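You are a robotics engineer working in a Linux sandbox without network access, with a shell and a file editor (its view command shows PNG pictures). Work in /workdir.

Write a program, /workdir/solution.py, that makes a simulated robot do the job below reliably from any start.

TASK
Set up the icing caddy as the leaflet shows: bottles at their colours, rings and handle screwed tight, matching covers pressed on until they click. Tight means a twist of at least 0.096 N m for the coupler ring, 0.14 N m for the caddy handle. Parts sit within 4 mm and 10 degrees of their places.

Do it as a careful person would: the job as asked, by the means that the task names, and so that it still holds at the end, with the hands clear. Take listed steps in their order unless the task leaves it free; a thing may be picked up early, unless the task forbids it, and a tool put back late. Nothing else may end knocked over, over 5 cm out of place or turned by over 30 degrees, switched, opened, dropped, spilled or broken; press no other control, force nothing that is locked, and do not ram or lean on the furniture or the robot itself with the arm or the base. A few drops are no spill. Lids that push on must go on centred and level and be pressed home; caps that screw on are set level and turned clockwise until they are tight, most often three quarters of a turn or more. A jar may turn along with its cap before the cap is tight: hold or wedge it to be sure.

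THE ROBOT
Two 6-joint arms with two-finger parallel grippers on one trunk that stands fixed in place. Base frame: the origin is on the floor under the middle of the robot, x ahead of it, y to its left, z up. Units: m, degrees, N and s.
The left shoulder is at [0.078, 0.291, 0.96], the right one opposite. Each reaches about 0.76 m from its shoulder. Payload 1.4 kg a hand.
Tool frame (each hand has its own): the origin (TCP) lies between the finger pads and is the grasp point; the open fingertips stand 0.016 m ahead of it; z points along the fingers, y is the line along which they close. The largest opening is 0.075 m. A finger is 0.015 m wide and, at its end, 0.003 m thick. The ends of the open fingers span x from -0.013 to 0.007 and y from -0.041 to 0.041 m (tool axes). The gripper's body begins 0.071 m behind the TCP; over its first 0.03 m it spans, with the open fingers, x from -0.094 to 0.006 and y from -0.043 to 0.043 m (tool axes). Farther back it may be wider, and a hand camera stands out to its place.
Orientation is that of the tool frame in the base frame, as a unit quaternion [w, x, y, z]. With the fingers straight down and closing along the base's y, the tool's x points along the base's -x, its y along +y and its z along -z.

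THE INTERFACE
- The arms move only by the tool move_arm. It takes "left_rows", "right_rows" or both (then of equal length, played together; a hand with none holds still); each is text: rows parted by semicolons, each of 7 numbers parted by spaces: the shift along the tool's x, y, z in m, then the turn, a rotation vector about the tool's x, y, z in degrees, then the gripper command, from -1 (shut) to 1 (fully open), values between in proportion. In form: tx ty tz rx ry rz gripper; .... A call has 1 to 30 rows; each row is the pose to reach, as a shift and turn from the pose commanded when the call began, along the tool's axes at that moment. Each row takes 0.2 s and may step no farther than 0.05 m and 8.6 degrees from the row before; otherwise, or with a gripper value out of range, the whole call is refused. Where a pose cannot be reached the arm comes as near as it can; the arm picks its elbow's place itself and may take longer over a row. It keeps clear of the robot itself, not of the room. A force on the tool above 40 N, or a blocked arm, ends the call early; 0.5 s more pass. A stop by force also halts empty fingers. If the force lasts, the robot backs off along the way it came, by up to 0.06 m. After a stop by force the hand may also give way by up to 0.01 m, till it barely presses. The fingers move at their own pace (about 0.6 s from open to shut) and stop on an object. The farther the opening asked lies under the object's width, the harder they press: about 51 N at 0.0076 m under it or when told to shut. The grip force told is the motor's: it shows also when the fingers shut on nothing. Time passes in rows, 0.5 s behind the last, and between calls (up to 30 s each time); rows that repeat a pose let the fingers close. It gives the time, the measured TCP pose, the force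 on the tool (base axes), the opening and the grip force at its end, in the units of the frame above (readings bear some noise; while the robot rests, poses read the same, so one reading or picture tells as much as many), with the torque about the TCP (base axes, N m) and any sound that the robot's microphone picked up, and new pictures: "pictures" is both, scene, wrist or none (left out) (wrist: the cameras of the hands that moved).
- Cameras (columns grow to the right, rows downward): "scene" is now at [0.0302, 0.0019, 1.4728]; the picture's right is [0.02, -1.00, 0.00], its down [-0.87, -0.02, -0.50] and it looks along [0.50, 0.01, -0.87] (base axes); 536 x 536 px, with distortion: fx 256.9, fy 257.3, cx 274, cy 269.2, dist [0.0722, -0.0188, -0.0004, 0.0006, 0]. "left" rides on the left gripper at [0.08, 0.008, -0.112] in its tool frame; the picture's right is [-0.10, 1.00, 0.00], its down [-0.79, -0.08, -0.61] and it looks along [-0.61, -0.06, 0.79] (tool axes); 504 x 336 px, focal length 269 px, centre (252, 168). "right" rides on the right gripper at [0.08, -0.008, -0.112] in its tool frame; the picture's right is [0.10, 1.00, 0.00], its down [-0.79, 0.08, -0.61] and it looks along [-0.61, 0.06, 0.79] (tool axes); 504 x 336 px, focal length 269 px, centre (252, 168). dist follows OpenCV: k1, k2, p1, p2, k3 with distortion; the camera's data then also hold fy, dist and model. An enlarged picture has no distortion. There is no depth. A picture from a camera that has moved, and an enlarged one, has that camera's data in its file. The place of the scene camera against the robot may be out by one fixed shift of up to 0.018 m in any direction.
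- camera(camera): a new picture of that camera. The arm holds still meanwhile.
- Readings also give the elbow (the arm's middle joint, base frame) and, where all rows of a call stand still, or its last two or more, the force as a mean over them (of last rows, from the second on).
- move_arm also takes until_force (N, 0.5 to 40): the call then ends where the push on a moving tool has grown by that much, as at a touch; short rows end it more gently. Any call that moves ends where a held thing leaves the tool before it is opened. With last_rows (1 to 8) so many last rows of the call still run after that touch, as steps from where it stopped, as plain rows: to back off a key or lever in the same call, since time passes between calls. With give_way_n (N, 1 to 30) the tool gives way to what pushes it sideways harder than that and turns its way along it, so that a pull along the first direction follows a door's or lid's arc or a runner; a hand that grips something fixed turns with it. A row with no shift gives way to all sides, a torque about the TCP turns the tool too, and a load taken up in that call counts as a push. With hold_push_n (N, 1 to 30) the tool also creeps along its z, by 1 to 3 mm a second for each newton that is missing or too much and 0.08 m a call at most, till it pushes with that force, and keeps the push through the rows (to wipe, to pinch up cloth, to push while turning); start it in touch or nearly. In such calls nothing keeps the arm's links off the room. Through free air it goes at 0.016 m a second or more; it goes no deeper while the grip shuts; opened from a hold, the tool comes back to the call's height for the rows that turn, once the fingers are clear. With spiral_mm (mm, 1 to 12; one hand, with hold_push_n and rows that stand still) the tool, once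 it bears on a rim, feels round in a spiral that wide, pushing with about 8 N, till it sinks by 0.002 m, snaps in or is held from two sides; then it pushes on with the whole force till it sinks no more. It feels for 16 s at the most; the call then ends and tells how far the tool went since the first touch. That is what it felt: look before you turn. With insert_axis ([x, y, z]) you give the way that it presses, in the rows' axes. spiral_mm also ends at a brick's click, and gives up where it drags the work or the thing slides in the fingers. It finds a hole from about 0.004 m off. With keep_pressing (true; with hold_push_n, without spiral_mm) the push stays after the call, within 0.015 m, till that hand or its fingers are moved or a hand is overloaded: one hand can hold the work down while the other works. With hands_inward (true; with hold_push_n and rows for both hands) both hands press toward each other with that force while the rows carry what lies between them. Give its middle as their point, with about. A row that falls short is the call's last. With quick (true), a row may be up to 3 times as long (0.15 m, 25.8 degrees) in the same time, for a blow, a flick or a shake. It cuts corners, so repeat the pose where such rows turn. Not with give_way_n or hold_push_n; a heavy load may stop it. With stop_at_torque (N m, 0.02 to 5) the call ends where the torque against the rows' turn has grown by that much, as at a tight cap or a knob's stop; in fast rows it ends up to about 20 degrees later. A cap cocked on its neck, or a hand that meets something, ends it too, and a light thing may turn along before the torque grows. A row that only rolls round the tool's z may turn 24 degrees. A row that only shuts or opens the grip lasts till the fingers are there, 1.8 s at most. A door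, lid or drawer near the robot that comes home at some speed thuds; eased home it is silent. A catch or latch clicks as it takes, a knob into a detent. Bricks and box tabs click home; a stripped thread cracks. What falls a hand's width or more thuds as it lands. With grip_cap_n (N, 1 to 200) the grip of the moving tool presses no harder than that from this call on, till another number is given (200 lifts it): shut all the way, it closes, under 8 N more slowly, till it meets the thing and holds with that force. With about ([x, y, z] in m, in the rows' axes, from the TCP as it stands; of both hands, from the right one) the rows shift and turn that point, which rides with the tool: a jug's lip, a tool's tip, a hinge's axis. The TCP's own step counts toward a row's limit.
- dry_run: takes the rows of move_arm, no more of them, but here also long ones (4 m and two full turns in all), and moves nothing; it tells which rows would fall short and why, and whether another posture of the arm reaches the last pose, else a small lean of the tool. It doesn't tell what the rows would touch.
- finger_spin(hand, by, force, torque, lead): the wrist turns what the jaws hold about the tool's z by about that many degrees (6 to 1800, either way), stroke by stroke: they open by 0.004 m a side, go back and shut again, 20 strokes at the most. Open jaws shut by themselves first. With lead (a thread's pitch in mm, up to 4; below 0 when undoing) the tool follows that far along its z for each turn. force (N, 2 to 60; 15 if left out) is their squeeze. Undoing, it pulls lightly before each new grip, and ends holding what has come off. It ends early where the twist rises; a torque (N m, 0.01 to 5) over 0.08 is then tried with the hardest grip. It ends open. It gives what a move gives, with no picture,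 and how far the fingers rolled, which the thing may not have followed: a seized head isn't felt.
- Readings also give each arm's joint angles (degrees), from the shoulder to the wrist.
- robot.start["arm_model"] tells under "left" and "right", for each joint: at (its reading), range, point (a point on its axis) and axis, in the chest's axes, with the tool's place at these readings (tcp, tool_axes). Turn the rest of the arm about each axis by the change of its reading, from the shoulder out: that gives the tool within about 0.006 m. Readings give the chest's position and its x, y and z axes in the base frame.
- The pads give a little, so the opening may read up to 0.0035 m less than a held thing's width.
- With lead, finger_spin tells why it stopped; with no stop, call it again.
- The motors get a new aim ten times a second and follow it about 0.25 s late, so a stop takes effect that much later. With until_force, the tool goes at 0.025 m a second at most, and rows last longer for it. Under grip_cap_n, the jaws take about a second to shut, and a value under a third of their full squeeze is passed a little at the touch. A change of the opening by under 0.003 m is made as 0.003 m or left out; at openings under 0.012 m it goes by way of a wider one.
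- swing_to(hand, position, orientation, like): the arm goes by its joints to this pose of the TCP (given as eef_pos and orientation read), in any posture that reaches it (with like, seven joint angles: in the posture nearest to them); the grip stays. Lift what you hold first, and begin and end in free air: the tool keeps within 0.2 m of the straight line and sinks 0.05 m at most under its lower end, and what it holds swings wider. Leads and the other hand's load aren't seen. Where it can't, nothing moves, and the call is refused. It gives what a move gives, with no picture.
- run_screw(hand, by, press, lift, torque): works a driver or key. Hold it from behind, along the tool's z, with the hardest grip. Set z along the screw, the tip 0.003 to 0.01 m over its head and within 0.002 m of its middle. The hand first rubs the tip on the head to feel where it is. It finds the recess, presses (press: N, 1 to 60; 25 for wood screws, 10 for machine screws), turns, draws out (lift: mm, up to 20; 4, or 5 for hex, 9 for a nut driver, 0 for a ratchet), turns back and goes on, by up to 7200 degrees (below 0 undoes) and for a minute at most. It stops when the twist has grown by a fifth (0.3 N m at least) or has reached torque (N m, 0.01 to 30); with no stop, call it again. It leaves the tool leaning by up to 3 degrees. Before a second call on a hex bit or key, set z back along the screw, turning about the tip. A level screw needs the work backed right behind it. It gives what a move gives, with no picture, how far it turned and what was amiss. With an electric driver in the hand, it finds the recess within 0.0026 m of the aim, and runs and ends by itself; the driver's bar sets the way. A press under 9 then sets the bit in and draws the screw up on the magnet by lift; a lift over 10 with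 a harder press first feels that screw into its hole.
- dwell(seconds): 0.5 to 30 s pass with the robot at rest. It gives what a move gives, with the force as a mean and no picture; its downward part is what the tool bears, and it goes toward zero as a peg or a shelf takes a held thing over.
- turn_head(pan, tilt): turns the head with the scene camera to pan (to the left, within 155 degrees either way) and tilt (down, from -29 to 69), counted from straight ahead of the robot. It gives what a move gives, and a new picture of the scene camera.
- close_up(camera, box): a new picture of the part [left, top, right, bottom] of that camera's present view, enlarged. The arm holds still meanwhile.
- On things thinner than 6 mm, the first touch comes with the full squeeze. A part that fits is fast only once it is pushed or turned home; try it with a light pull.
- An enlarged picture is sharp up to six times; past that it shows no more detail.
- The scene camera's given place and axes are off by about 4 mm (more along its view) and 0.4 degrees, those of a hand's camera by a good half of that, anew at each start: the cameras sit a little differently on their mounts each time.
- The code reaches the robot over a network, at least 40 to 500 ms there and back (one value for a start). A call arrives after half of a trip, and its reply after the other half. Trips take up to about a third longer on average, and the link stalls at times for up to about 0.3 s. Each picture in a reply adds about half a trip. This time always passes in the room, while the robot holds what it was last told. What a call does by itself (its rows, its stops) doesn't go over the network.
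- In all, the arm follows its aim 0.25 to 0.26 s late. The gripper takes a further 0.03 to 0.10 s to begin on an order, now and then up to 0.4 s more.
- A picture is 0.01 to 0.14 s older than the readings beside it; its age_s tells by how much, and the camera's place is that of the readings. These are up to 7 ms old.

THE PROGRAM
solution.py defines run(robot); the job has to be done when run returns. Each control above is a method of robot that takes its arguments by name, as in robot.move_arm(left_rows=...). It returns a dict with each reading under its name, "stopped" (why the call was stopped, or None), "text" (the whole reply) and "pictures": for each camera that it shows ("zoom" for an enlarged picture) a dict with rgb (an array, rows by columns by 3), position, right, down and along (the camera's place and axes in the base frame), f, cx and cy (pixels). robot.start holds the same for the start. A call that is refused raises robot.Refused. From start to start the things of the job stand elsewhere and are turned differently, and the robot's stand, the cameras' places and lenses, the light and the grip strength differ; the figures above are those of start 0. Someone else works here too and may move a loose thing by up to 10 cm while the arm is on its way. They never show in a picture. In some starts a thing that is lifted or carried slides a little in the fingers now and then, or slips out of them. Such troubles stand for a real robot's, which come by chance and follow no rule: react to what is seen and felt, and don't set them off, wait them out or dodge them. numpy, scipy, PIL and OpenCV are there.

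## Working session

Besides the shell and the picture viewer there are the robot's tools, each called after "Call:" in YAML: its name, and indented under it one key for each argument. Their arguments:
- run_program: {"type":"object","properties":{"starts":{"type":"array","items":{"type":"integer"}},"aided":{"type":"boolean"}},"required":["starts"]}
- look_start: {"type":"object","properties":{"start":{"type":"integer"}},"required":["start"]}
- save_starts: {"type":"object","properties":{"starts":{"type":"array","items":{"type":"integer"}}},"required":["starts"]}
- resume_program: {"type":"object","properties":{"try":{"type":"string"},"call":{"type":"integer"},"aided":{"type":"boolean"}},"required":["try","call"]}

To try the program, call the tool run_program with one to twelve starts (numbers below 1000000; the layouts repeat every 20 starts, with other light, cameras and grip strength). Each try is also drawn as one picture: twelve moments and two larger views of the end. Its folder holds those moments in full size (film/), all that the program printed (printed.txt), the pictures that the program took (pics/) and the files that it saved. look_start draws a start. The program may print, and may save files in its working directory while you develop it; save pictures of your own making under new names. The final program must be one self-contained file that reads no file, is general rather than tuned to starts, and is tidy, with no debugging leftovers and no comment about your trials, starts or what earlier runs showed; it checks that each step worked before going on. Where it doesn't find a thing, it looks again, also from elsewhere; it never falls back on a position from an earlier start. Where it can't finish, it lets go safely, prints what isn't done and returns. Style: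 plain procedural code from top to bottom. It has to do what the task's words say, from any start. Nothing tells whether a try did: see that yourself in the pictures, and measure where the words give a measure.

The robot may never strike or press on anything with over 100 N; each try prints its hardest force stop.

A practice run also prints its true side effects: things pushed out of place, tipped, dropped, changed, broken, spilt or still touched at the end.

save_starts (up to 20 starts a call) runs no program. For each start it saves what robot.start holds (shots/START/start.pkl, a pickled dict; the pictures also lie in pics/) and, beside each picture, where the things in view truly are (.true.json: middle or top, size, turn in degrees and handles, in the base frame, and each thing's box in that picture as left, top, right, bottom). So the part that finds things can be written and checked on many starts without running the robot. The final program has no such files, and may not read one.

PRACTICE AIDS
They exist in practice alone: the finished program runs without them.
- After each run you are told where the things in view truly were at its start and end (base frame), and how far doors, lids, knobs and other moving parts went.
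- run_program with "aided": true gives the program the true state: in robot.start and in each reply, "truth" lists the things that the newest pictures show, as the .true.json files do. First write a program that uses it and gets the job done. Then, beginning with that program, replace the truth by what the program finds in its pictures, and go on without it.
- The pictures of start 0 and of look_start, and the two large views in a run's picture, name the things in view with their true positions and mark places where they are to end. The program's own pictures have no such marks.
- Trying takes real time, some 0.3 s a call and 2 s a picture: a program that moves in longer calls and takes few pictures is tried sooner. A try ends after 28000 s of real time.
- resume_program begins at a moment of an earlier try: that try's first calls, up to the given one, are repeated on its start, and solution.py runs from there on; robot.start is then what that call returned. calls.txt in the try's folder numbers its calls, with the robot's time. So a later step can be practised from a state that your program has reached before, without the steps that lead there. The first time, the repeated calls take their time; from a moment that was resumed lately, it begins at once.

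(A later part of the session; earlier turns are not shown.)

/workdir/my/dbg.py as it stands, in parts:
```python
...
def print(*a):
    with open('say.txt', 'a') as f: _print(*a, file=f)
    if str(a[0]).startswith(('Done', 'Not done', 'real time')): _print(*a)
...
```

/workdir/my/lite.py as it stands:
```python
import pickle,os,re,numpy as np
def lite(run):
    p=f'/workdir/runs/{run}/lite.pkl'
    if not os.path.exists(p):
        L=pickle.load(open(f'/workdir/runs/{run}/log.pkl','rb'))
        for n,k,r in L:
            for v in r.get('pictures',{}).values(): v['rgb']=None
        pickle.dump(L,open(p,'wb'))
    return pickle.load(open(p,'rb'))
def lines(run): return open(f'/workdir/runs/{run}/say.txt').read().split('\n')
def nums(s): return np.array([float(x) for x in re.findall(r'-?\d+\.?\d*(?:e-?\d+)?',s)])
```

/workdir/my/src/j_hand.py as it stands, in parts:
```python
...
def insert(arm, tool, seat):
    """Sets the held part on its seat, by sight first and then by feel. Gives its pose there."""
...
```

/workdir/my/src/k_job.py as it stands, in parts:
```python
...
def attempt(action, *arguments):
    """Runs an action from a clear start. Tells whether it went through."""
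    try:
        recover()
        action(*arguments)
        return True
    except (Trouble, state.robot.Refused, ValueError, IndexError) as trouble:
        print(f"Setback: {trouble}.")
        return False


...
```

Call:
run_program:
  starts: [1,4,5,16,17,34,22,23,28,35,32,38]
  aided: true

```text
start 1: the program ran to its end; ended at 3144 s after 1427 calls; force stops 0; side effects: none; picture: runs/031_start1/film.png
truly, at the start (base frame, m): red icing bottle middle [0.425, 0.18, 0.821], turned -90.0 degrees; icing tip middle [0.36, -0.034, 0.773], turned -61.0 degrees; yellow icing bottle middle [0.685, 0.203, 0.802], turned -10.0 degrees; icing tip middle [0.437, -0.245, 0.785], turned 68.0 degrees; green icing bottle middle [0.53, 0.18, 0.821], turned -90.0 degrees; icing tip middle [0.662, -0.021, 0.764], turned -93.0 degrees; blue icing bottle middle [0.425, 0.26, 0.821], turned -90.0 degrees; icing tip middle [0.36, -0.208, 0.773], turned -161.0 degrees; tip brush middle [0.53, 0.33, 0.82], turned -90.0 degrees; coupler ring middle [0.485, -0.1, 0.774], turned -90.0 degrees; red tip cover middle [0.555, -0.22, 0.786], turned -90.0 degrees; coupler ring middle [0.501, -0.16, 0.774], turned 54.0 degrees; yellow tip cover middle [0.619, -0.127, 0.781], turned 0.0 degrees; coupler ring middle [0.485, -0.22, 0.774], turned -90.0 degrees; green tip cover middle [0.555, -0.28, 0.786], turned -90.0 degrees; coupler ring middle [0.485, -0.28, 0.774], turned -90.0 degrees
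truly, at the end (base frame, m): red icing bottle middle [0.516, 0.072, 0.829], turned -92.0 degrees; yellow icing bottle middle [0.516, -0.012, 0.829], turned -3.0 degrees; green icing bottle middle [0.432, 0.072, 0.829], turned 178.0 degrees; icing tip middle [0.433, -0.012, 0.893], turned -55.0 degrees; blue icing bottle middle [0.432, -0.012, 0.829], turned 177.0 degrees; tip brush middle [0.407, 0.03, 0.828], turned -90.0 degrees; coupler ring middle [0.432, 0.072, 0.87], turned -33.0 degrees; red tip cover middle [0.516, 0.072, 0.899], turned -61.0 degrees; coupler ring middle [0.432, -0.012, 0.87], turned 113.0 degrees; yellow tip cover middle [0.517, -0.012, 0.899], turned -92.0 degrees; coupler ring middle [0.516, -0.012, 0.87], turned -33.0 degrees; green tip cover middle [0.432, 0.072, 0.899], turned -46.0 degrees; coupler ring middle [0.516, 0.072, 0.87], turned -3.0 degrees; blue tip cover middle [0.433, -0.012, 0.899], turned -76.0 degrees; caddy handle middle [0.474, 0.03, 0.88], turned -120.0 degrees
Done.
real time 7847 robot 7252 calls 1428 sim 3144.3

start 4: the program ran to its end; ended at 3367 s after 1477 calls; force stops 0; side effects: none; picture: runs/031_start4/film.png
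truly, at the start (base frame, m): red icing bottle middle [0.425, 0.13, 0.821], turned -90.0 degrees; icing tip middle [0.385, -0.157, 0.785], turned -63.0 degrees; yellow icing bottle middle [0.53, 0.21, 0.821], turned -90.0 degrees; icing tip middle [0.327, -0.208, 0.773], turned -45.0 degrees; green icing bottle middle [0.642, 0.124, 0.809], turned 95.0 degrees; icing tip middle [0.336, -0.264, 0.773], turned -152.0 degrees; blue icing bottle middle [0.425, 0.21, 0.821], turned -90.0 degrees; icing tip middle [0.429, -0.269, 0.785], turned 157.0 degrees; coupler ring middle [0.485, -0.15, 0.774], turned -90.0 degrees; red tip cover middle [0.59, -0.276, 0.781], turned 112.0 degrees; coupler ring middle [0.485, -0.21, 0.774], turned -90.0 degrees; yellow tip cover middle [0.643, -0.133, 0.769], turned -155.0 degrees; coupler ring middle [0.485, -0.27, 0.774], turned -90.0 degrees; green tip cover middle [0.555, -0.33, 0.786], turned -90.0 degrees; coupler ring middle [0.485, -0.33, 0.774], turned -90.0 degrees; blue tip cover middle [0.577, -0.18, 0.781], turned 132.0 degrees
truly, at the end (base frame, m): red icing bottle middle [0.517, 0.022, 0.829], turned -92.0 degrees; icing tip middle [0.432, 0.021, 0.893], turned -37.0 degrees; yellow icing bottle middle [0.516, -0.062, 0.829], turned -92.0 degrees; icing tip middle [0.516, 0.022, 0.893], turned -17.0 degrees; green icing bottle middle [0.432, 0.021, 0.829], turned -2.0 degrees; blue icing bottle middle [0.432, -0.063, 0.829], turned 178.0 degrees; icing tip middle [0.432, -0.063, 0.893], turned -174.0 degrees; tip brush middle [0.407, -0.02, 0.828], turned -135.0 degrees; coupler ring middle [0.432, -0.063, 0.87], turned -32.0 degrees; red tip cover middle [0.516, 0.022, 0.899], turned 153.0 degrees; coupler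 ring middle [0.516, -0.062, 0.87], turned -32.0 degrees; yellow tip cover middle [0.516, -0.062, 0.899], turned 148.0 degrees; coupler ring middle [0.432, 0.021, 0.87], turned -17.0 degrees; green tip cover middle [0.432, 0.021, 0.899], turned -46.0 degrees; coupler ring middle [0.517, 0.022, 0.87], turned -17.0 degrees; blue tip cover middle [0.432, -0.063, 0.899], turned -150.0 degrees
Done.
real time 8043 robot 7490 calls 1478 sim 3366.7

start 5: the program ran to its end; ended at 2888 s after 1469 calls; force stops 0; side effects: none; picture: runs/031_start5/film.png
truly, at the start (base frame, m): red icing bottle middle [0.425, 0.08, 0.821], turned -90.0 degrees; icing tip middle [0.352, -0.187, 0.773], turned -44.0 degrees; yellow icing bottle middle [0.53, 0.16, 0.821], turned -90.0 degrees; icing tip middle [0.359, -0.351, 0.773], turned 25.0 degrees; green icing bottle middle [0.53, 0.08, 0.821], turned -90.0 degrees; icing tip middle [0.567, -0.266, 0.785], turned -90.0 degrees; blue icing bottle middle [0.354, 0.141, 0.809], turned 86.0 degrees; icing tip middle [0.341, -0.266, 0.773], turned 103.0 degrees; tip brush middle [0.53, 0.23, 0.82], turned -90.0 degrees; coupler ring middle [0.485, -0.2, 0.774], turned -90.0 degrees; red tip cover middle [0.603, -0.351, 0.781], turned -67.0 degrees; coupler ring middle [0.469, -0.264, 0.774], turned -25.0 degrees; yellow tip cover middle [0.599, -0.12, 0.781], turned 5.0 degrees; coupler ring middle [0.485, -0.32, 0.774], turned -90.0 degrees; green tip cover middle [0.555, -0.38, 0.786], turned -90.0 degrees; coupler ring middle [0.485, -0.38, 0.774], turned -90.0 degrees
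truly, at the end (base frame, m): red icing bottle middle [0.517, -0.029, 0.829], turned -93.0 degrees; yellow icing bottle middle [0.516, -0.113, 0.829], turned -3.0 degrees; green icing bottle middle [0.432, -0.029, 0.829], turned 178.0 degrees; blue icing bottle middle [0.432, -0.113, 0.829], turned 88.0 degrees; tip brush middle [0.407, -0.07, 0.828], turned -135.0 degrees; coupler ring middle [0.432, -0.113, 0.87], turned -37.0 degrees; red tip cover middle [0.517, -0.03, 0.899], turned -149.0 degrees; coupler ring middle [0.517, -0.029, 0.87], turned 32.0 degrees; yellow tip cover middle [0.517, -0.113, 0.899], turned -75.0 degrees; coupler ring middle [0.432, -0.029, 0.87], turned -17.0 degrees; green tip cover middle [0.432, -0.029, 0.899], turned -45.0 degrees; coupler ring middle [0.516, -0.113, 0.87], turned -3.0 degrees; blue tip cover middle [0.432, -0.114, 0.899], turned 22.0 degrees; caddy handle middle [0.475, -0.071, 0.88], turned -158.0 degrees
Done.
real time 6464 robot 5883 calls 1470 sim 2888.2

start 16: the program ran to its end; ended at 3317 s after 1444 calls; force stops 0; side effects: none; picture: runs/031_start16/film.png
truly, at the start (base frame, m): red icing bottle middle [0.292, 0.124, 0.774], turned 87.0 degrees; icing tip middle [0.425, -0.176, 0.785], turned 11.0 degrees; yellow icing bottle middle [0.53, 0.21, 0.821], turned -90.0 degrees; icing tip middle [0.611, -0.158, 0.785], turned -54.0 degrees; green icing bottle middle [0.53, 0.13, 0.821], turned -90.0 degrees; icing tip middle [0.32, -0.305, 0.773], turned 101.0 degrees; blue icing bottle middle [0.271, 0.199, 0.774], turned -10.0 degrees; icing tip middle [0.415, -0.33, 0.785], turned -90.0 degrees; coupler ring middle [0.485, -0.15, 0.774], turned -90.0 degrees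; red tip cover middle [0.541, -0.258, 0.781], turned 86.0 degrees; coupler ring middle [0.485, -0.21, 0.774], turned -90.0 degrees; yellow tip cover middle [0.594, -0.103, 0.781], turned -139.0 degrees; coupler ring middle [0.47, -0.272, 0.774], turned 76.0 degrees; green tip cover middle [0.608, -0.308, 0.781], turned 0.0 degrees; coupler ring middle [0.485, -0.33, 0.774], turned -90.0 degrees; blue tip cover middle [0.555, -0.21, 0.786], turned -90.0 degrees
truly, at the end (base frame, m): red icing bottle middle [0.516, 0.021, 0.829], turned -91.0 degrees; icing tip middle [0.431, 0.022, 0.893], turned 47.0 degrees; yellow icing bottle middle [0.516, -0.062, 0.829], turned -93.0 degrees; green icing bottle middle [0.432, 0.023, 0.829], turned 178.0 degrees; blue icing bottle middle [0.431, -0.062, 0.829], turned 88.0 degrees; tip brush middle [0.406, -0.02, 0.828], turned -135.0 degrees; coupler ring middle [0.431, -0.062, 0.87], turned -32.0 degrees; red tip cover middle [0.515, 0.021, 0.899], turned -151.0 degrees; coupler ring middle [0.432, 0.023, 0.87], turned -18.0 degrees; yellow tip cover middle [0.515, -0.062, 0.899], turned 150.0 degrees; coupler ring middle [0.516, 0.021, 0.87], turned 149.0 degrees; green tip cover middle [0.431, 0.022, 0.899], turned 151.0 degrees; coupler ring middle [0.516, -0.062, 0.87], turned -36.0 degrees; blue tip cover middle [0.432, -0.062, 0.899], turned -75.0 degrees; caddy handle middle [0.474, -0.02, 0.88], turned 107.0 degrees
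Done.
real time 7931 robot 7352 calls 1445 sim 3317.0

start 17: the program ran to its end; ended at 3476 s after 1669 calls; force stops 0; side effects: none; picture: runs/031_start17/film.png
truly, at the start (base frame, m): red icing bottle middle [0.425, 0.23, 0.821], turned -90.0 degrees; icing tip middle [0.35, 0.148, 0.773], turned -29.0 degrees; yellow icing bottle middle [0.645, 0.293, 0.809], turned 102.0 degrees; icing tip middle [0.333, -0.149, 0.773], turned 98.0 degrees; green icing bottle middle [0.6, 0.159, 0.821], turned 0.0 degrees; icing tip middle [0.556, -0.04, 0.785], turned -4.0 degrees; blue icing bottle middle [0.425, 0.31, 0.821], turned -90.0 degrees; icing tip middle [0.618, -0.209, 0.785], turned -21.0 degrees; coupler ring middle [0.485, -0.05, 0.774], turned -90.0 degrees; red tip cover middle [0.544, -0.178, 0.781], turned -84.0 degrees; coupler ring middle [0.485, -0.11, 0.774], turned -90.0 degrees; yellow tip cover middle [0.699, -0.037, 0.769], turned -177.0 degrees; coupler ring middle [0.485, -0.17, 0.774], turned -90.0 degrees; green tip cover middle [0.555, -0.23, 0.786], turned -90.0 degrees; coupler ring middle [0.485, -0.23, 0.774], turned -90.0 degrees; blue tip cover middle [0.543, -0.094, 0.781], turned 119.0 degrees
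truly, at the end (base frame, m): red icing bottle middle [0.516, 0.122, 0.829], turned -93.0 degrees; icing tip middle [0.516, 0.037, 0.893], turned -65.0 degrees; yellow icing bottle middle [0.515, 0.037, 0.829], turned 90.0 degrees; green icing bottle middle [0.432, 0.122, 0.829], turned -91.0 degrees; icing tip middle [0.431, 0.037, 0.893], turned 16.0 degrees; blue icing bottle middle [0.431, 0.038, 0.829], turned 90.0 degrees; icing tip middle [0.432, 0.121, 0.893], turned 43.0 degrees; tip brush middle [0.406, 0.081, 0.828], turned -91.0 degrees; coupler ring middle [0.431, 0.038, 0.87], turned -91.0 degrees; red tip cover middle [0.516, 0.122, 0.899], turned -134.0 degrees; coupler ring middle [0.432, 0.122, 0.87], turned -76.0 degrees; yellow tip cover middle [0.516, 0.037, 0.899], turned -111.0 degrees; coupler ring middle [0.515, 0.037, 0.87], turned -76.0 degrees; green tip cover middle [0.432, 0.121, 0.899], turned -60.0 degrees; coupler ring middle [0.516, 0.122, 0.87], turned -62.0 degrees; blue tip cover middle [0.431, 0.037, 0.899], turned -147.0 degrees
Done.
real time 7914 robot 7178 calls 1670 sim 3475.6

start 34: the program ran to its end; ended at 3545 s after 1710 calls; force stops 0; side effects: none; picture: runs/031_start34/film.png
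truly, at the start (base frame, m): red icing bottle middle [0.293, 0.047, 0.774], turned 104.0 degrees; icing tip middle [0.398, -0.227, 0.785], turned -160.0 degrees; yellow icing bottle middle [0.53, 0.16, 0.821], turned -90.0 degrees; icing tip middle [0.618, -0.256, 0.785], turned -168.0 degrees; green icing bottle middle [0.53, 0.08, 0.821], turned -90.0 degrees; icing tip middle [0.57, -0.324, 0.785], turned -103.0 degrees; blue icing bottle middle [0.283, 0.14, 0.78], turned 90.0 degrees; icing tip middle [0.319, -0.308, 0.773], turned 161.0 degrees; tip brush middle [0.53, 0.23, 0.82], turned -90.0 degrees; coupler ring middle [0.485, -0.2, 0.774], turned -90.0 degrees; red tip cover middle [0.696, -0.26, 0.769], turned 45.0 degrees; coupler ring middle [0.485, -0.26, 0.774], turned -90.0 degrees; yellow tip cover middle [0.604, -0.145, 0.781], turned -55.0 degrees; coupler ring middle [0.485, -0.32, 0.774], turned -90.0 degrees; green tip cover middle [0.555, -0.38, 0.786], turned -90.0 degrees; coupler ring middle [0.485, -0.38, 0.774], turned -90.0 degrees
truly, at the end (base frame, m): red icing bottle middle [0.516, -0.029, 0.829], turned -92.0 degrees; icing tip middle [0.431, -0.112, 0.893], turned -71.0 degrees; yellow icing bottle middle [0.516, -0.113, 0.829], turned -3.0 degrees; icing tip middle [0.431, -0.029, 0.893], turned -140.0 degrees; green icing bottle middle [0.432, -0.029, 0.829], turned 178.0 degrees; blue icing bottle middle [0.432, -0.112, 0.829], turned -92.0 degrees; tip brush middle [0.406, -0.07, 0.828], turned -106.0 degrees; coupler ring middle [0.432, -0.112, 0.87], turned -32.0 degrees; red tip cover middle [0.515, -0.029, 0.899], turned 157.0 degrees; coupler ring middle [0.432, -0.029, 0.87], turned -19.0 degrees; yellow tip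 cover middle [0.516, -0.113, 0.899], turned -135.0 degrees; coupler ring middle [0.516, -0.113, 0.87], turned -18.0 degrees; green tip cover middle [0.431, -0.029, 0.899], turned -43.0 degrees; coupler ring middle [0.516, -0.029, 0.87], turned -20.0 degrees; blue tip cover middle [0.431, -0.112, 0.899], turned 134.0 degrees; caddy handle middle [0.474, -0.071, 0.88], turned -121.0 degrees
Done.
real time 8268 robot 7618 calls 1711 sim 3545.1

start 22: the program ran to its end; ended at 3363 s after 1406 calls; force stops 0; side effects: none; picture: runs/031_start22/film.png
truly, at the start (base frame, m): red icing bottle middle [0.425, 0.23, 0.821], turned -90.0 degrees; icing tip middle [0.343, 0.246, 0.764], turned 103.0 degrees; yellow icing bottle middle [0.53, 0.31, 0.821], turned -90.0 degrees; icing tip middle [0.365, -0.159, 0.773], turned -152.0 degrees; green icing bottle middle [0.53, 0.23, 0.821], turned -90.0 degrees; icing tip middle [0.414, -0.091, 0.785], turned -90.0 degrees; blue icing bottle middle [0.425, 0.31, 0.821], turned -90.0 degrees; icing tip middle [0.32, -0.129, 0.773], turned -87.0 degrees; coupler ring middle [0.485, -0.05, 0.774], turned -90.0 degrees; red tip cover middle [0.555, -0.17, 0.786], turned -90.0 degrees; coupler ring middle [0.485, -0.11, 0.774], turned -90.0 degrees; yellow tip cover middle [0.596, -0.048, 0.781], turned 127.0 degrees; coupler ring middle [0.485, -0.17, 0.774], turned -90.0 degrees; green tip cover middle [0.657, -0.176, 0.769], turned 75.0 degrees; coupler ring middle [0.485, -0.23, 0.774], turned -90.0 degrees; blue tip cover middle [0.642, -0.142, 0.769], turned 97.0 degrees
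truly, at the end (base frame, m): red icing bottle middle [0.515, 0.121, 0.829], turned -91.0 degrees; icing tip middle [0.432, 0.038, 0.893], turned -113.0 degrees; yellow icing bottle middle [0.516, 0.037, 0.829], turned -92.0 degrees; green icing bottle middle [0.432, 0.121, 0.829], turned 178.0 degrees; icing tip middle [0.431, 0.121, 0.893], turned -77.0 degrees; blue icing bottle middle [0.432, 0.038, 0.829], turned 177.0 degrees; tip brush middle [0.406, 0.08, 0.828], turned -119.0 degrees; coupler ring middle [0.515, 0.121, 0.87], turned -91.0 degrees; red tip cover middle [0.515, 0.12, 0.899], turned -60.0 degrees; coupler ring middle [0.516, 0.037, 0.87], turned -92.0 degrees; yellow tip cover middle [0.516, 0.037, 0.899], turned 164.0 degrees; coupler ring middle [0.432, 0.121, 0.87], turned -76.0 degrees; green tip cover middle [0.431, 0.121, 0.899], turned -21.0 degrees; coupler ring middle [0.432, 0.038, 0.87], turned -17.0 degrees; blue tip cover middle [0.432, 0.038, 0.899], turned 127.0 degrees; caddy handle middle [0.474, 0.079, 0.88], turned 151.0 degrees
Done.
real time 7972 robot 7393 calls 1407 sim 3363.2

start 23: the program ran to its end; ended at 5374 s after 2292 calls; force stops 0; side effects: none; picture: runs/031_start23/film.png
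truly, at the start (base frame, m): red icing bottle middle [0.425, 0.13, 0.821], turned -90.0 degrees; icing tip middle [0.415, -0.15, 0.785], turned -90.0 degrees; yellow icing bottle middle [0.731, 0.248, 0.774], turned 153.0 degrees; icing tip middle [0.392, -0.282, 0.785], turned 8.0 degrees; green icing bottle middle [0.67, 0.074, 0.796], turned 77.0 degrees; icing tip middle [0.343, -0.263, 0.773], turned 157.0 degrees; blue icing bottle middle [0.425, 0.21, 0.821], turned -90.0 degrees; icing tip middle [0.324, -0.196, 0.773], turned 178.0 degrees; coupler ring middle [0.485, -0.15, 0.774], turned -90.0 degrees; red tip cover middle [0.575, -0.272, 0.781], turned 92.0 degrees; coupler ring middle [0.501, -0.207, 0.774], turned -24.0 degrees; yellow tip cover middle [0.663, -0.096, 0.77], turned -53.0 degrees; coupler ring middle [0.46, -0.268, 0.774], turned -17.0 degrees; green tip cover middle [0.555, -0.33, 0.786], turned -90.0 degrees; coupler ring middle [0.485, -0.33, 0.774], turned -90.0 degrees; blue tip cover middle [0.6, -0.191, 0.781], turned -78.0 degrees
truly, at the end (base frame, m): red icing bottle middle [0.498, 0.05, 0.829], turned -90.0 degrees; icing tip middle [0.416, -0.036, 0.893], turned -94.0 degrees; yellow icing bottle middle [0.5, -0.034, 0.829], turned -1.0 degrees; green icing bottle middle [0.414, 0.048, 0.829], turned -1.0 degrees; blue icing bottle middle [0.417, -0.036, 0.829], turned 179.0 degrees; icing tip middle [0.499, 0.051, 0.893], turned -135.0 degrees; tip brush middle [0.39, 0.005, 0.828], turned -103.0 degrees; coupler ring middle [0.5, -0.034, 0.87], turned -62.0 degrees; red tip cover middle [0.499, 0.051, 0.899], turned -151.0 degrees; coupler ring middle [0.417, -0.036, 0.87], turned 36.0 degrees; yellow tip cover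 middle [0.5, -0.034, 0.899], turned 165.0 degrees; coupler ring middle [0.498, 0.05, 0.87], turned 43.0 degrees; green tip cover middle [0.414, 0.047, 0.899], turned -42.0 degrees; coupler ring middle [0.414, 0.048, 0.87], turned 8.0 degrees; blue tip cover middle [0.416, -0.036, 0.899], turned -86.0 degrees; caddy handle middle [0.391, 0.305, 0.848], turned -73.0 degrees
Not done: handle
real time 9282 robot 8526 calls 2293 sim 5374.5

start 28: the program ran to its end; ended at 2875 s after 1411 calls; force stops 0; side effects: none; picture: runs/031_start28/film.png
truly, at the start (base frame, m): red icing bottle middle [0.425, 0.13, 0.821], turned -90.0 degrees; icing tip middle [0.355, -0.081, 0.773], turned 69.0 degrees; yellow icing bottle middle [0.53, 0.21, 0.821], turned -90.0 degrees; icing tip middle [0.414, -0.264, 0.785], turned 105.0 degrees; green icing bottle middle [0.693, 0.113, 0.798], turned 174.0 degrees; icing tip middle [0.315, -0.265, 0.773], turned -27.0 degrees; blue icing bottle middle [0.425, 0.21, 0.821], turned -90.0 degrees; icing tip middle [0.415, -0.33, 0.785], turned -90.0 degrees; coupler ring middle [0.485, -0.15, 0.774], turned -90.0 degrees; red tip cover middle [0.604, -0.251, 0.781], turned 0.0 degrees; coupler ring middle [0.485, -0.21, 0.774], turned -90.0 degrees; yellow tip cover middle [0.555, -0.15, 0.786], turned -90.0 degrees; coupler ring middle [0.485, -0.27, 0.774], turned -90.0 degrees; green tip cover middle [0.649, -0.304, 0.769], turned -1.0 degrees; coupler ring middle [0.485, -0.33, 0.774], turned -90.0 degrees; blue tip cover middle [0.555, -0.21, 0.786], turned -90.0 degrees
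truly, at the end (base frame, m): red icing bottle middle [0.516, 0.023, 0.829], turned -91.0 degrees; icing tip middle [0.515, -0.062, 0.893], turned 74.0 degrees; yellow icing bottle middle [0.515, -0.061, 0.829], turned -91.0 degrees; green icing bottle middle [0.432, 0.023, 0.829], turned 87.0 degrees; blue icing bottle middle [0.431, -0.062, 0.829], turned -180.0 degrees; tip brush middle [0.406, -0.019, 0.828], turned -135.0 degrees; coupler ring middle [0.515, -0.061, 0.87], turned -46.0 degrees; red tip cover middle [0.516, 0.022, 0.899], turned 152.0 degrees; coupler ring middle [0.432, 0.023, 0.87], turned -19.0 degrees; yellow tip cover middle [0.515, -0.062, 0.899], turned -74.0 degrees; coupler ring middle [0.431, -0.062, 0.87], turned -44.0 degrees; green tip cover middle [0.431, 0.022, 0.899], turned 150.0 degrees; coupler ring middle [0.516, 0.023, 0.87], turned -16.0 degrees; blue tip cover middle [0.432, -0.062, 0.899], turned -75.0 degrees; caddy handle middle [0.474, -0.02, 0.88], turned 131.0 degrees
Done.
real time 6531 robot 6023 calls 1412 sim 2875.3

start 35: the program ran to its end; ended at 2737 s after 1342 calls; force stops 0; side effects: none; picture: runs/031_start35/film.png
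truly, at the start (base frame, m): red icing bottle middle [0.425, 0.13, 0.821], turned -90.0 degrees; icing tip middle [0.355, -0.067, 0.773], turned -166.0 degrees; yellow icing bottle middle [0.53, 0.21, 0.821], turned -90.0 degrees; icing tip middle [0.653, -0.065, 0.773], turned -50.0 degrees; green icing bottle middle [0.53, 0.13, 0.821], turned -90.0 degrees; icing tip middle [0.382, -0.228, 0.785], turned -43.0 degrees; blue icing bottle middle [0.425, 0.21, 0.821], turned -90.0 degrees; icing tip middle [0.607, -0.196, 0.785], turned 121.0 degrees; coupler ring middle [0.485, -0.15, 0.774], turned -90.0 degrees; red tip cover middle [0.78, -0.277, 0.77], turned 167.0 degrees; coupler ring middle [0.485, -0.21, 0.774], turned -90.0 degrees; yellow tip cover middle [0.555, -0.15, 0.786], turned -90.0 degrees; coupler ring middle [0.485, -0.27, 0.774], turned -90.0 degrees; green tip cover middle [0.558, -0.292, 0.781], turned 166.0 degrees; coupler ring middle [0.485, -0.33, 0.774], turned -90.0 degrees; blue tip cover middle [0.535, -0.235, 0.781], turned -104.0 degrees
truly, at the end (base frame, m): red icing bottle middle [0.517, 0.022, 0.829], turned -94.0 degrees; icing tip middle [0.516, 0.022, 0.893], turned -153.0 degrees; yellow icing bottle middle [0.516, -0.063, 0.829], turned -92.0 degrees; green icing bottle middle [0.433, 0.021, 0.829], turned 177.0 degrees; blue icing bottle middle [0.432, -0.062, 0.829], turned 178.0 degrees; tip brush middle [0.407, -0.02, 0.828], turned -135.0 degrees; coupler ring middle [0.432, -0.062, 0.87], turned -32.0 degrees; red tip cover middle [0.78, -0.277, 0.77], turned 167.0 degrees; coupler ring middle [0.433, 0.021, 0.87], turned -18.0 degrees; yellow tip cover middle [0.517, -0.063, 0.899], turned -75.0 degrees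; coupler ring middle [0.516, -0.063, 0.87], turned -32.0 degrees; green tip cover middle [0.432, 0.021, 0.899], turned -135.0 degrees; coupler ring middle [0.517, 0.022, 0.87], turned -4.0 degrees; blue tip cover middle [0.432, -0.063, 0.899], turned 136.0 degrees; caddy handle middle [0.367, 0.239, 0.773], turned -119.0 degrees
Not done: cover at red, handle
real time 6196 robot 5549 calls 1343 sim 2703.5

start 32: the program ran to its end; ended at 3435 s after 1628 calls; force stops 0; side effects: none; picture: runs/031_start32/film.png
truly, at the start (base frame, m): red icing bottle middle [0.425, 0.13, 0.821], turned -90.0 degrees; icing tip middle [0.415, -0.15, 0.785], turned -90.0 degrees; yellow icing bottle middle [0.677, 0.173, 0.782], turned -162.0 degrees; icing tip middle [0.611, -0.231, 0.785], turned 83.0 degrees; green icing bottle middle [0.53, 0.13, 0.821], turned -90.0 degrees; icing tip middle [0.319, -0.307, 0.773], turned -29.0 degrees; blue icing bottle middle [0.425, 0.21, 0.821], turned -90.0 degrees; icing tip middle [0.323, -0.245, 0.773], turned -104.0 degrees; coupler ring middle [0.485, -0.15, 0.774], turned -90.0 degrees; red tip cover middle [0.534, -0.272, 0.781], turned 100.0 degrees; coupler ring middle [0.485, -0.21, 0.774], turned -90.0 degrees; yellow tip cover middle [0.711, -0.218, 0.77], turned -19.0 degrees; coupler ring middle [0.485, -0.27, 0.774], turned -90.0 degrees; green tip cover middle [0.555, -0.33, 0.786], turned -90.0 degrees; coupler ring middle [0.485, -0.33, 0.774], turned -90.0 degrees; blue tip cover middle [0.555, -0.21, 0.786], turned -90.0 degrees
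truly, at the end (base frame, m): red icing bottle middle [0.516, 0.021, 0.829], turned -91.0 degrees; icing tip middle [0.432, -0.063, 0.893], turned -77.0 degrees; yellow icing bottle middle [0.516, -0.062, 0.829], turned 179.0 degrees; icing tip middle [0.432, 0.02, 0.893], turned 133.0 degrees; green icing bottle middle [0.432, 0.021, 0.829], turned 179.0 degrees; blue icing bottle middle [0.432, -0.063, 0.829], turned -91.0 degrees; tip brush middle [0.406, -0.02, 0.828], turned -76.0 degrees; coupler ring middle [0.432, -0.063, 0.87], turned -32.0 degrees; red tip cover middle [0.516, 0.02, 0.899], turned -148.0 degrees; coupler ring middle [0.432, 0.021, 0.87], turned -15.0 degrees; yellow tip cover middle [0.516, -0.061, 0.899], turned 155.0 degrees; coupler ring middle [0.516, -0.062, 0.87], turned -15.0 degrees; green tip cover middle [0.432, 0.02, 0.899], turned -45.0 degrees; coupler ring middle [0.516, 0.021, 0.87], turned -16.0 degrees; blue tip cover middle [0.432, -0.063, 0.899], turned -75.0 degrees; caddy handle middle [0.474, -0.021, 0.88], turned -164.0 degrees
Done.
real time 8185 robot 7435 calls 1629 sim 3435.4

start 38: the program ran to its end; ended at 3560 s after 1638 calls; force stops 0; side effects: none; picture: runs/031_start38/film.png
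truly, at the start (base frame, m): red icing bottle middle [0.425, 0.03, 0.821], turned -90.0 degrees; icing tip middle [0.415, -0.25, 0.785], turned -90.0 degrees; yellow icing bottle middle [0.53, 0.11, 0.821], turned -90.0 degrees; icing tip middle [0.66, -0.236, 0.764], turned 71.0 degrees; green icing bottle middle [0.53, 0.03, 0.821], turned -90.0 degrees; icing tip middle [0.329, -0.293, 0.773], turned 177.0 degrees; blue icing bottle middle [0.31, 0.098, 0.809], turned -159.0 degrees; icing tip middle [0.641, -0.309, 0.773], turned 30.0 degrees; tip brush middle [0.53, 0.18, 0.82], turned -90.0 degrees; coupler ring middle [0.485, -0.25, 0.774], turned -90.0 degrees; red tip cover middle [0.552, -0.353, 0.781], turned -84.0 degrees; coupler ring middle [0.456, -0.313, 0.774], turned -48.0 degrees; yellow tip cover middle [0.597, -0.181, 0.781], turned 171.0 degrees; coupler ring middle [0.485, -0.37, 0.774], turned -90.0 degrees; green tip cover middle [0.555, -0.43, 0.786], turned -90.0 degrees; coupler ring middle [0.485, -0.43, 0.774], turned -90.0 degrees
truly, at the end (base frame, m): red icing bottle middle [0.516, -0.078, 0.829], turned -90.0 degrees; yellow icing bottle middle [0.516, -0.162, 0.829], turned -91.0 degrees; green icing bottle middle [0.431, -0.08, 0.829], turned 180.0 degrees; blue icing bottle middle [0.432, -0.162, 0.829], turned 178.0 degrees; tip brush middle [0.406, -0.12, 0.828], turned -120.0 degrees; coupler ring middle [0.516, -0.162, 0.87], turned -46.0 degrees; red tip cover middle [0.516, -0.077, 0.899], turned 137.0 degrees; coupler ring middle [0.516, -0.078, 0.87], turned 28.0 degrees; yellow tip cover middle [0.516, -0.162, 0.899], turned 150.0 degrees; coupler ring middle [0.432, -0.162, 0.87], turned -16.0 degrees; green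 tip cover middle [0.432, -0.08, 0.899], turned -44.0 degrees; coupler ring middle [0.431, -0.08, 0.87], turned -2.0 degrees; blue tip cover middle [0.431, -0.163, 0.899], turned 132.0 degrees; caddy handle middle [0.474, -0.121, 0.88], turned 178.0 degrees
Done.
real time 8359 robot 7776 calls 1639 sim 3560.1
```

```bash
cd /workdir; for r in runs/031_start*; do echo "== $r: $(grep -E 'Setback|EXCEPTION|SHOVE|PRESS|STOP' $r/say.txt | sed 's/Setback: //; s/^ *\[[0-9]*\]//' | cut -c1-56 | uniq -c | head -16 | sed 's/  */ /g' | tr '\n' ';')"; done
```

```text
== runs/031_start1:  1 SHOVE tip [(np.float64(8.6), 'right', [-0.0, -43.0]), (;
== runs/031_start16: 
== runs/031_start17:  2 the tip is not where it was.; 5 no grip reaches the yellow cover yet.; 6 the fingers did not get the yellow cover.;
== runs/031_start22:  1 a move is out of reach.; 1 the blue cover lies badly in the fingers.;
== runs/031_start23:  20 the handle was not found.;
== runs/031_start28:  1 the ring is not where it was.;
== runs/031_start32:  1 the yellow bottle is not where it was.; 1 STOP stopped in row 6 (left hand): the held thing left ; 1 the yellow bottle slipped out of the fingers.; 1 the tip is not where it was.; 1 the red cover lies the other way round.;
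== runs/031_start34:  1 the red bottle does not go on its seat.; 1 the tip is not where it was.; 2 the fingers did not get the red cover.;
== runs/031_start35:  5 no grip reaches the red cover yet.; 1 the green cover lies the other way round.; 1 the blue cover lies the other way round.; 15 neither a grip nor a push reaches the red cover.;
== runs/031_start38:  3 the handle's foot cannot be seen.;
== runs/031_start4:  1 the red cover lies the other way round.; 1 the yellow cover is not where it was.; 1 the yellow cover lies badly in the fingers.;
== runs/031_start5:  2 the fingers did not get the handle.;
```

```bash
cd /workdir && grep -nE "CHECKPOINT|handle|caddy 0.[0-9]* [0-9]* \[ *-?([1-9]|0\.[6-9])" runs/031_start23/say.txt | cut -c1-130 | awk '!/around/' | head -60; ls runs/031_start23/film runs/031_start35/film | tr '\n' ' '
```

```text
10:[15] search handle 0.53 (array([0.43, 0.28, 0.77]), np.float64(0.0))
20:=== CHECKPOINT 71 brush None t 215
37:=== CHECKPOINT 98 bottle yellow t 279
46:=== CHECKPOINT 126 bottle yellow t 346
65:=== CHECKPOINT 160 bottle red t 422
82:=== CHECKPOINT 185 bottle blue t 480
99:=== CHECKPOINT 214 bottle green t 552
101:[220] check handle 0.3 0.91
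102:[228] search handle 0.29 (array([0.43, 0.28, 0.77]), np.float64(0.0))
110:=== CHECKPOINT 246 bottle green t 618
112:[252] check handle 0.2 0.91
113:[260] search handle 0.22 False
129:=== CHECKPOINT 280 tip red t 691
130:[284]   caddy 0.62 460 [-17.02  27.27  -0.  ] 1.61
143:[294] search handle 0.34 False
165:=== CHECKPOINT 317 tip yellow t 801
167:[330] search handle 0.33 False
183:=== CHECKPOINT 353 tip green t 879
185:[366] search handle 0.33 False
201:=== CHECKPOINT 387 tip blue t 954
203:[400] search handle 0.36 False
219:=== CHECKPOINT 418 ring red t 1014
221:[431] search handle 0.37 False
239:=== CHECKPOINT 455 ring red t 1090
361:=== CHECKPOINT 591 ring yellow t 1318
363:[604] search handle 0.36 False
381:=== CHECKPOINT 623 ring yellow t 1379
503:=== CHECKPOINT 756 ring green t 1598
505:[768] search handle 0.33 False
523:=== CHECKPOINT 790 ring green t 1669
646:=== CHECKPOINT 925 ring blue t 1896
648:[936] search handle 0.35 False
666:=== CHECKPOINT 961 ring blue t 1974
787:=== CHECKPOINT 1092 cover red t 2193
789:[1103] search handle 0.36 False
813:=== CHECKPOINT 1131 cover yellow t 2292
815:[1141] search handle 0.36 False
839:=== CHECKPOINT 1171 cover green t 2397
841:[1181] search handle 0.35 False
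864:=== CHECKPOINT 1209 cover blue t 2492
866:[1217] search handle 0.37 False
874:=== CHECKPOINT 1233 cover blue t 2542
876:[1242] search handle 0.36 False
899:=== CHECKPOINT 1270 handle None t 2642
901:[1279] search handle 0.34 False
914:Setback: the handle was not found.
915:=== CHECKPOINT 1321 handle None t 2777
917:[1330] search handle 0.36 False
930:Setback: the handle was not found.
931:=== CHECKPOINT 1372 handle None t 2915
933:[1381] search handle 0.36 False
946:Setback: the handle was not found.
947:=== CHECKPOINT 1423 handle None t 3051
949:[1432] search handle 0.2 False
962:Setback: the handle was not found.
963:=== CHECKPOINT 1474 handle None t 3189
965:[1483] search handle 0.19 False
978:Setback: the handle was not found.
979:=== CHECKPOINT 1525 handle None t 3325
981:[1534] search handle 0.17 False
runs/031_start23/film: 00_0s.png 01_109s.png 02_245s.png 03_480s.png 04_915s.png 05_1262s.png 06_1911s.png 07_2612s.png 08_3384s.png 09_3953s.png 10_4615s.png 11_5374s.png  runs/031_start35/film: 00_0s.png 01_79s.png 02_148s.png 03_253s.png 04_408s.png 05_636s.png 06_974s.png 07_1201s.png 08_1481s.png 09_1830s.png 10_2254s.png 11_2737s.png 
```

```bash
cd /workdir && cat > tmp/t_tr.py <<'E'
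# when a thing's true position changes
import sys; sys.path.insert(0,'/workdir/my')
from lite import *
L=lite(sys.argv[1]); last={}
for n,(name,k,r) in enumerate(L):
    for t in r.get('truth') or []:
        if any(w in t['name'] for w in sys.argv[2:]):
            c=np.array(t['centre']); 
            if t['name'] not in last or np.abs(c-last[t['name']][1]).max()>0.004: print(n,'(last seen',last.get(t['name'],[None])[0],')',t['name'],c,t['tilt'],t['yaw']); last[t['name']]=[n,c]
            last[t['name']][0]=n
E
python3 tmp/t_tr.py 031_start23 handle base; python3 tmp/t_tr.py 031_start35 handle; grep -nE "CHECKPOINT|handle" runs/031_start35/say.txt | cut -c1-130 | head -14
```

```text
10:[15] search handle 0.59 (array([0.33, 0.17, 0.76]), np.float64(80.0))
20:=== CHECKPOINT 69 brush None t 211
39:=== CHECKPOINT 102 bottle yellow t 285
57:=== CHECKPOINT 137 bottle red t 357
75:=== CHECKPOINT 173 bottle blue t 431
93:=== CHECKPOINT 209 bottle green t 506
111:=== CHECKPOINT 244 tip red t 577
129:=== CHECKPOINT 276 tip yellow t 642
147:=== CHECKPOINT 310 tip green t 712
169:=== CHECKPOINT 349 tip blue t 802
189:=== CHECKPOINT 380 ring red t 868
209:=== CHECKPOINT 414 ring red t 936
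335:=== CHECKPOINT 554 ring yellow t 1181
355:=== CHECKPOINT 591 ring yellow t 1256
```

```bash
cd /workdir && sed -n 99,146p runs/031_start23/say.txt | cut -c1-140; sed -n 899,914p runs/031_start23/say.txt | cut -c1-100; python3 tmp/t_tr.py 031_start23 "red icing" brush; python3 - <<'E'
import sys; sys.path.insert(0,'/workdir/my')
from lite import *
L=lite('031_start23')
print({t['name'] for n,k,r in L for t in r.get('truth') or []})
for n in range(214,290):
    if L[n][0]=='close_up': print(n,L[n][1],end='; ')
E
ls runs/031_start23/pics | head -5
```

```text
=== CHECKPOINT 214 bottle green t 552
[217]   caddy 0.76 338 [-0.07  0.02 -0.  ] -0.0
[220] check handle 0.3 0.91
[228] search handle 0.29 (array([0.43, 0.28, 0.77]), np.float64(0.0))
[228] PLAN green bottle left 120 9.5 2 [21. 65. 61. -1. 93.  6.] [ 17.  18. 134.  16.  61. -70.]
[232]   part green bottle 0.65 168 [-3.59  2.42 -0.02] [ 3.09 -0.39  0.86]
[235]   reach 2 [ 0.6   0.18 -0.44] 0.21
[236]   width 39.5 41.0
[240]   held 0.65 160 1 [-1.93  0.13  1.64] [-0.03 -1.08  0.09]
[241]   reach 0 [-1.17 -0.41 -0.06] 0.18
[242]   put [0.25 0.5  1.55]
=== CHECKPOINT 246 bottle green t 618
[249]   caddy 0.76 338 [ 0.    0.01 -0.  ] 0.0
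[252] check handle 0.2 0.91
[260] search handle 0.22 False
[260] PLAN green bottle left 70 5.8 1 [ 41.  43.  99.  54. 101. -48.] [ 19.  37. 110. -11.  27. -45.]
[264]   part green bottle 0.72 160 [-2.1   0.45  0.14] [ 0.1  -7.51 -0.55]
[265]   reach 0 [-1.29  0.06  0.08] 0.3
[266]   width 40.3 41.0
[270]   held 0.61 159 1 [-0.14 -0.05  1.88] [ 0.01 -0.31  0.93]
[270]   seat 0.66 52 [ 0.15 -1.09 -0.39]
[273]   reach 2 [ 1.01 -0.51  1.33] 0.32
[274]   held 0.6 157 1 [ 0.19 -0.39 -0.24] [-0.05  0.3  -0.29]
[274]   seat 0.67 71 [ 0.14 -1.16 -0.4 ]
[275]   reach 0 [0.23 0.28 0.03] 0.32
[276]   lower 18.5 0 [-0.96 -0.11 18.75]
[277]   lower 0.0 1.5 [-0.97  0.93 -0.24]
[280]   seat 0.72 137 [ 0.43  1.05 -0.9 ]
[280]   sits left 0.69 135 [-0.58  3.13  0.01] 3.0
[280]    TRUTH [([0.432, 0.022, 0.829], -1.0, 0)] believed [439.  20. 838.]
=== CHECKPOINT 280 tip red t 691
[284]   caddy 0.62 460 [-17.02  27.27  -0.  ] 1.61
[286] check red cover 0.04 0.81
[287] check green cover 0.03 0.67
[287] check blue cover 0.06 0.66
[288] check tip 0.16 0.71
[288] check tip 0.17 0.65
[288] check ring 0.19 0.91
[288] check ring 0.26 0.89
[288] check ring 0.17 0.91
[288] check ring 0.25 0.91
[294] search red cover 0.73 (array([ 0.57, -0.23,  0.79]), np.float64(89.0))
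[294] search green cover 0.8 (array([ 0.55, -0.3 ,  0.77]), np.float64(0.0))
[294] search blue cover 0.79 (array([ 0.6 , -0.18,  0.79]), np.float64(90.0))
[294] search handle 0.34 False
[294] search tip 0.62 (array([ 0.39, -0.26,  0.77]), np.float64(0.0))
[294] search tip 0.53 (array([ 0.41, -0.13,  0.77]), np.float64(0.0))
[294] search ring 0.64 (array([ 0.48, -0.13,  0.77]), np.float64(0.0))
=== CHECKPOINT 1270 handle None t 2642
[1273]   caddy 0.79 295 [ 0.09  0.01 -0.  ] 0.0
[1279] search handle 0.34 False
[1282] around handle 0
[1286] around handle 0
[1290] around handle 0
[1293] around handle 0
[1297] around handle 0
[1301] around handle 0
[1305] around handle 0
[1308] around handle 0
[1312] around handle 0
[1315] around handle 0
[1318] around handle 0.29
[1321] around handle 0.29
Setback: the handle was not found.
0 (last seen None ) red icing bottle [0.425 0.13  0.821] 0 -90.0
5 (last seen None ) tip brush [0.53 0.28 0.82] 0 -90.0
85 (last seen 84 ) tip brush [0.53  0.279 0.856] 0 -90.0
86 (last seen 85 ) tip brush [ 0.416 -0.029  0.864] 1 -106.0
88 (last seen 87 ) tip brush [ 0.417 -0.03   0.855] 0 -106.0
92 (last seen 91 ) tip brush [ 0.405 -0.02   0.859] 1 -106.0
94 (last seen 93 ) tip brush [ 0.406 -0.019  0.847] 1 -106.0
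95 (last seen 94 ) tip brush [ 0.406 -0.02   0.829] 1 -106.0
175 (last seen 174 ) red icing bottle [0.425 0.13  0.857] 0 -90.0
176 (last seen 175 ) red icing bottle [0.515 0.02  0.864] 1 -91.0
178 (last seen 177 ) red icing bottle [0.515 0.024 0.858] 1 -90.0
181 (last seen 180 ) red icing bottle [0.515 0.021 0.842] 2 -90.0
182 (last seen 181 ) red icing bottle [0.515 0.021 0.83 ] 3 -90.0
282 (last seen 281 ) red icing bottle [0.498 0.05  0.829] 0 -88.0
282 (last seen 281 ) tip brush [0.39  0.005 0.828] 0 -103.0
496 (last seen 495 ) red icing bottle [0.497 0.051 0.833] 1 -91.0
505 (last seen 504 ) red icing bottle [0.498 0.05  0.829] 0 -89.0
529 (last seen 528 ) red icing bottle [0.497 0.051 0.833] 2 -91.0
537 (last seen 536 ) red icing bottle [0.499 0.051 0.829] 0 -90.0
{'red tip cover', 'coupler ring', 'red icing bottle', 'blue icing bottle', 'blue tip cover', 'tip brush', 'green tip cover', 'icing tip', 'yellow tip cover', 'green icing bottle', 'yellow icing bottle'}
214 {'camera': 'left', 'box': [72, 0, 432, 239]}; 217 {'camera': 'scene', 'box': [235, 230, 324, 319]}; 218 {'camera': 'scene', 'box': [233, 199, 324, 290]}; 219 {'camera': 'scene', 'box': [292, 197, 388, 292]}; 220 {'camera': 'scene', 'box': [146, 243, 264, 361]}; 221 {'camera': 'scene', 'box': [294, 243, 414, 362]}; 222 {'camera': 'scene', 'box': [224, 246, 336, 358]}; 223 {'camera': 'scene', 'box': [294, 243, 414, 362]}; 224 {'camera': 'scene', 'box': [224, 246, 336, 358]}; 225 {'camera': 'scene', 'box': [146, 243, 264, 361]}; 226 {'camera': 'scene', 'box': [292, 197, 388, 292]}; 227 {'camera': 'scene', 'box': [233, 199, 324, 290]}; 228 {'camera': 'scene', 'box': [170, 197, 265, 291]}; 232 {'camera': 'left', 'box': [86, 0, 420, 222]}; 240 {'camera': 'left', 'box': [41, 15, 467, 299]}; 249 {'camera': 'scene',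 'box': [235, 230, 324, 319]}; 250 {'camera': 'scene', 'box': [146, 243, 264, 361]}; 251 {'camera': 'scene', 'box': [292, 197, 388, 292]}; 252 {'camera': 'scene', 'box': [233, 199, 324, 290]}; 253 {'camera': 'scene', 'box': [294, 243, 414, 362]}; 254 {'camera': 'scene', 'box': [224, 246, 336, 358]}; 255 {'camera': 'scene', 'box': [294, 243, 414, 362]}; 256 {'camera': 'scene', 'box': [224, 246, 336, 358]}; 257 {'camera': 'scene', 'box': [146, 243, 264, 361]}; 258 {'camera': 'scene', 'box': [292, 197, 388, 292]}; 259 {'camera': 'scene', 'box': [233, 199, 324, 290]}; 260 {'camera': 'scene', 'box': [170, 197, 265, 291]}; 264 {'camera': 'left', 'box': [67, 0, 446, 252]}; 270 {'camera': 'left', 'box': [0, 0, 504, 336]}; 274 {'camera': 'left', 'box': [0, 0, 504, 336]}; 280 {'camera': 'left', 'box': [52, 0, 452, 266]}; 284 {'camera': 'scene', 'box': [235, 230, 324, 319]}; 285 {'camera': 'scene', 'box': [182, 150, 375, 342]}; 286 {'camera': 'scene', 'box': [286, 199, 382, 295]}; 287 {'camera': 'scene', 'box': [226, 201, 319, 293]}; 288 {'camera': 'scene', 'box': [287, 247, 408, 367]}; 289 {'camera': 'scene', 'box': [287, 247, 408, 367]}; 000_left.json
000_left.png
000_right.json
000_right.png
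000_scene.json
```

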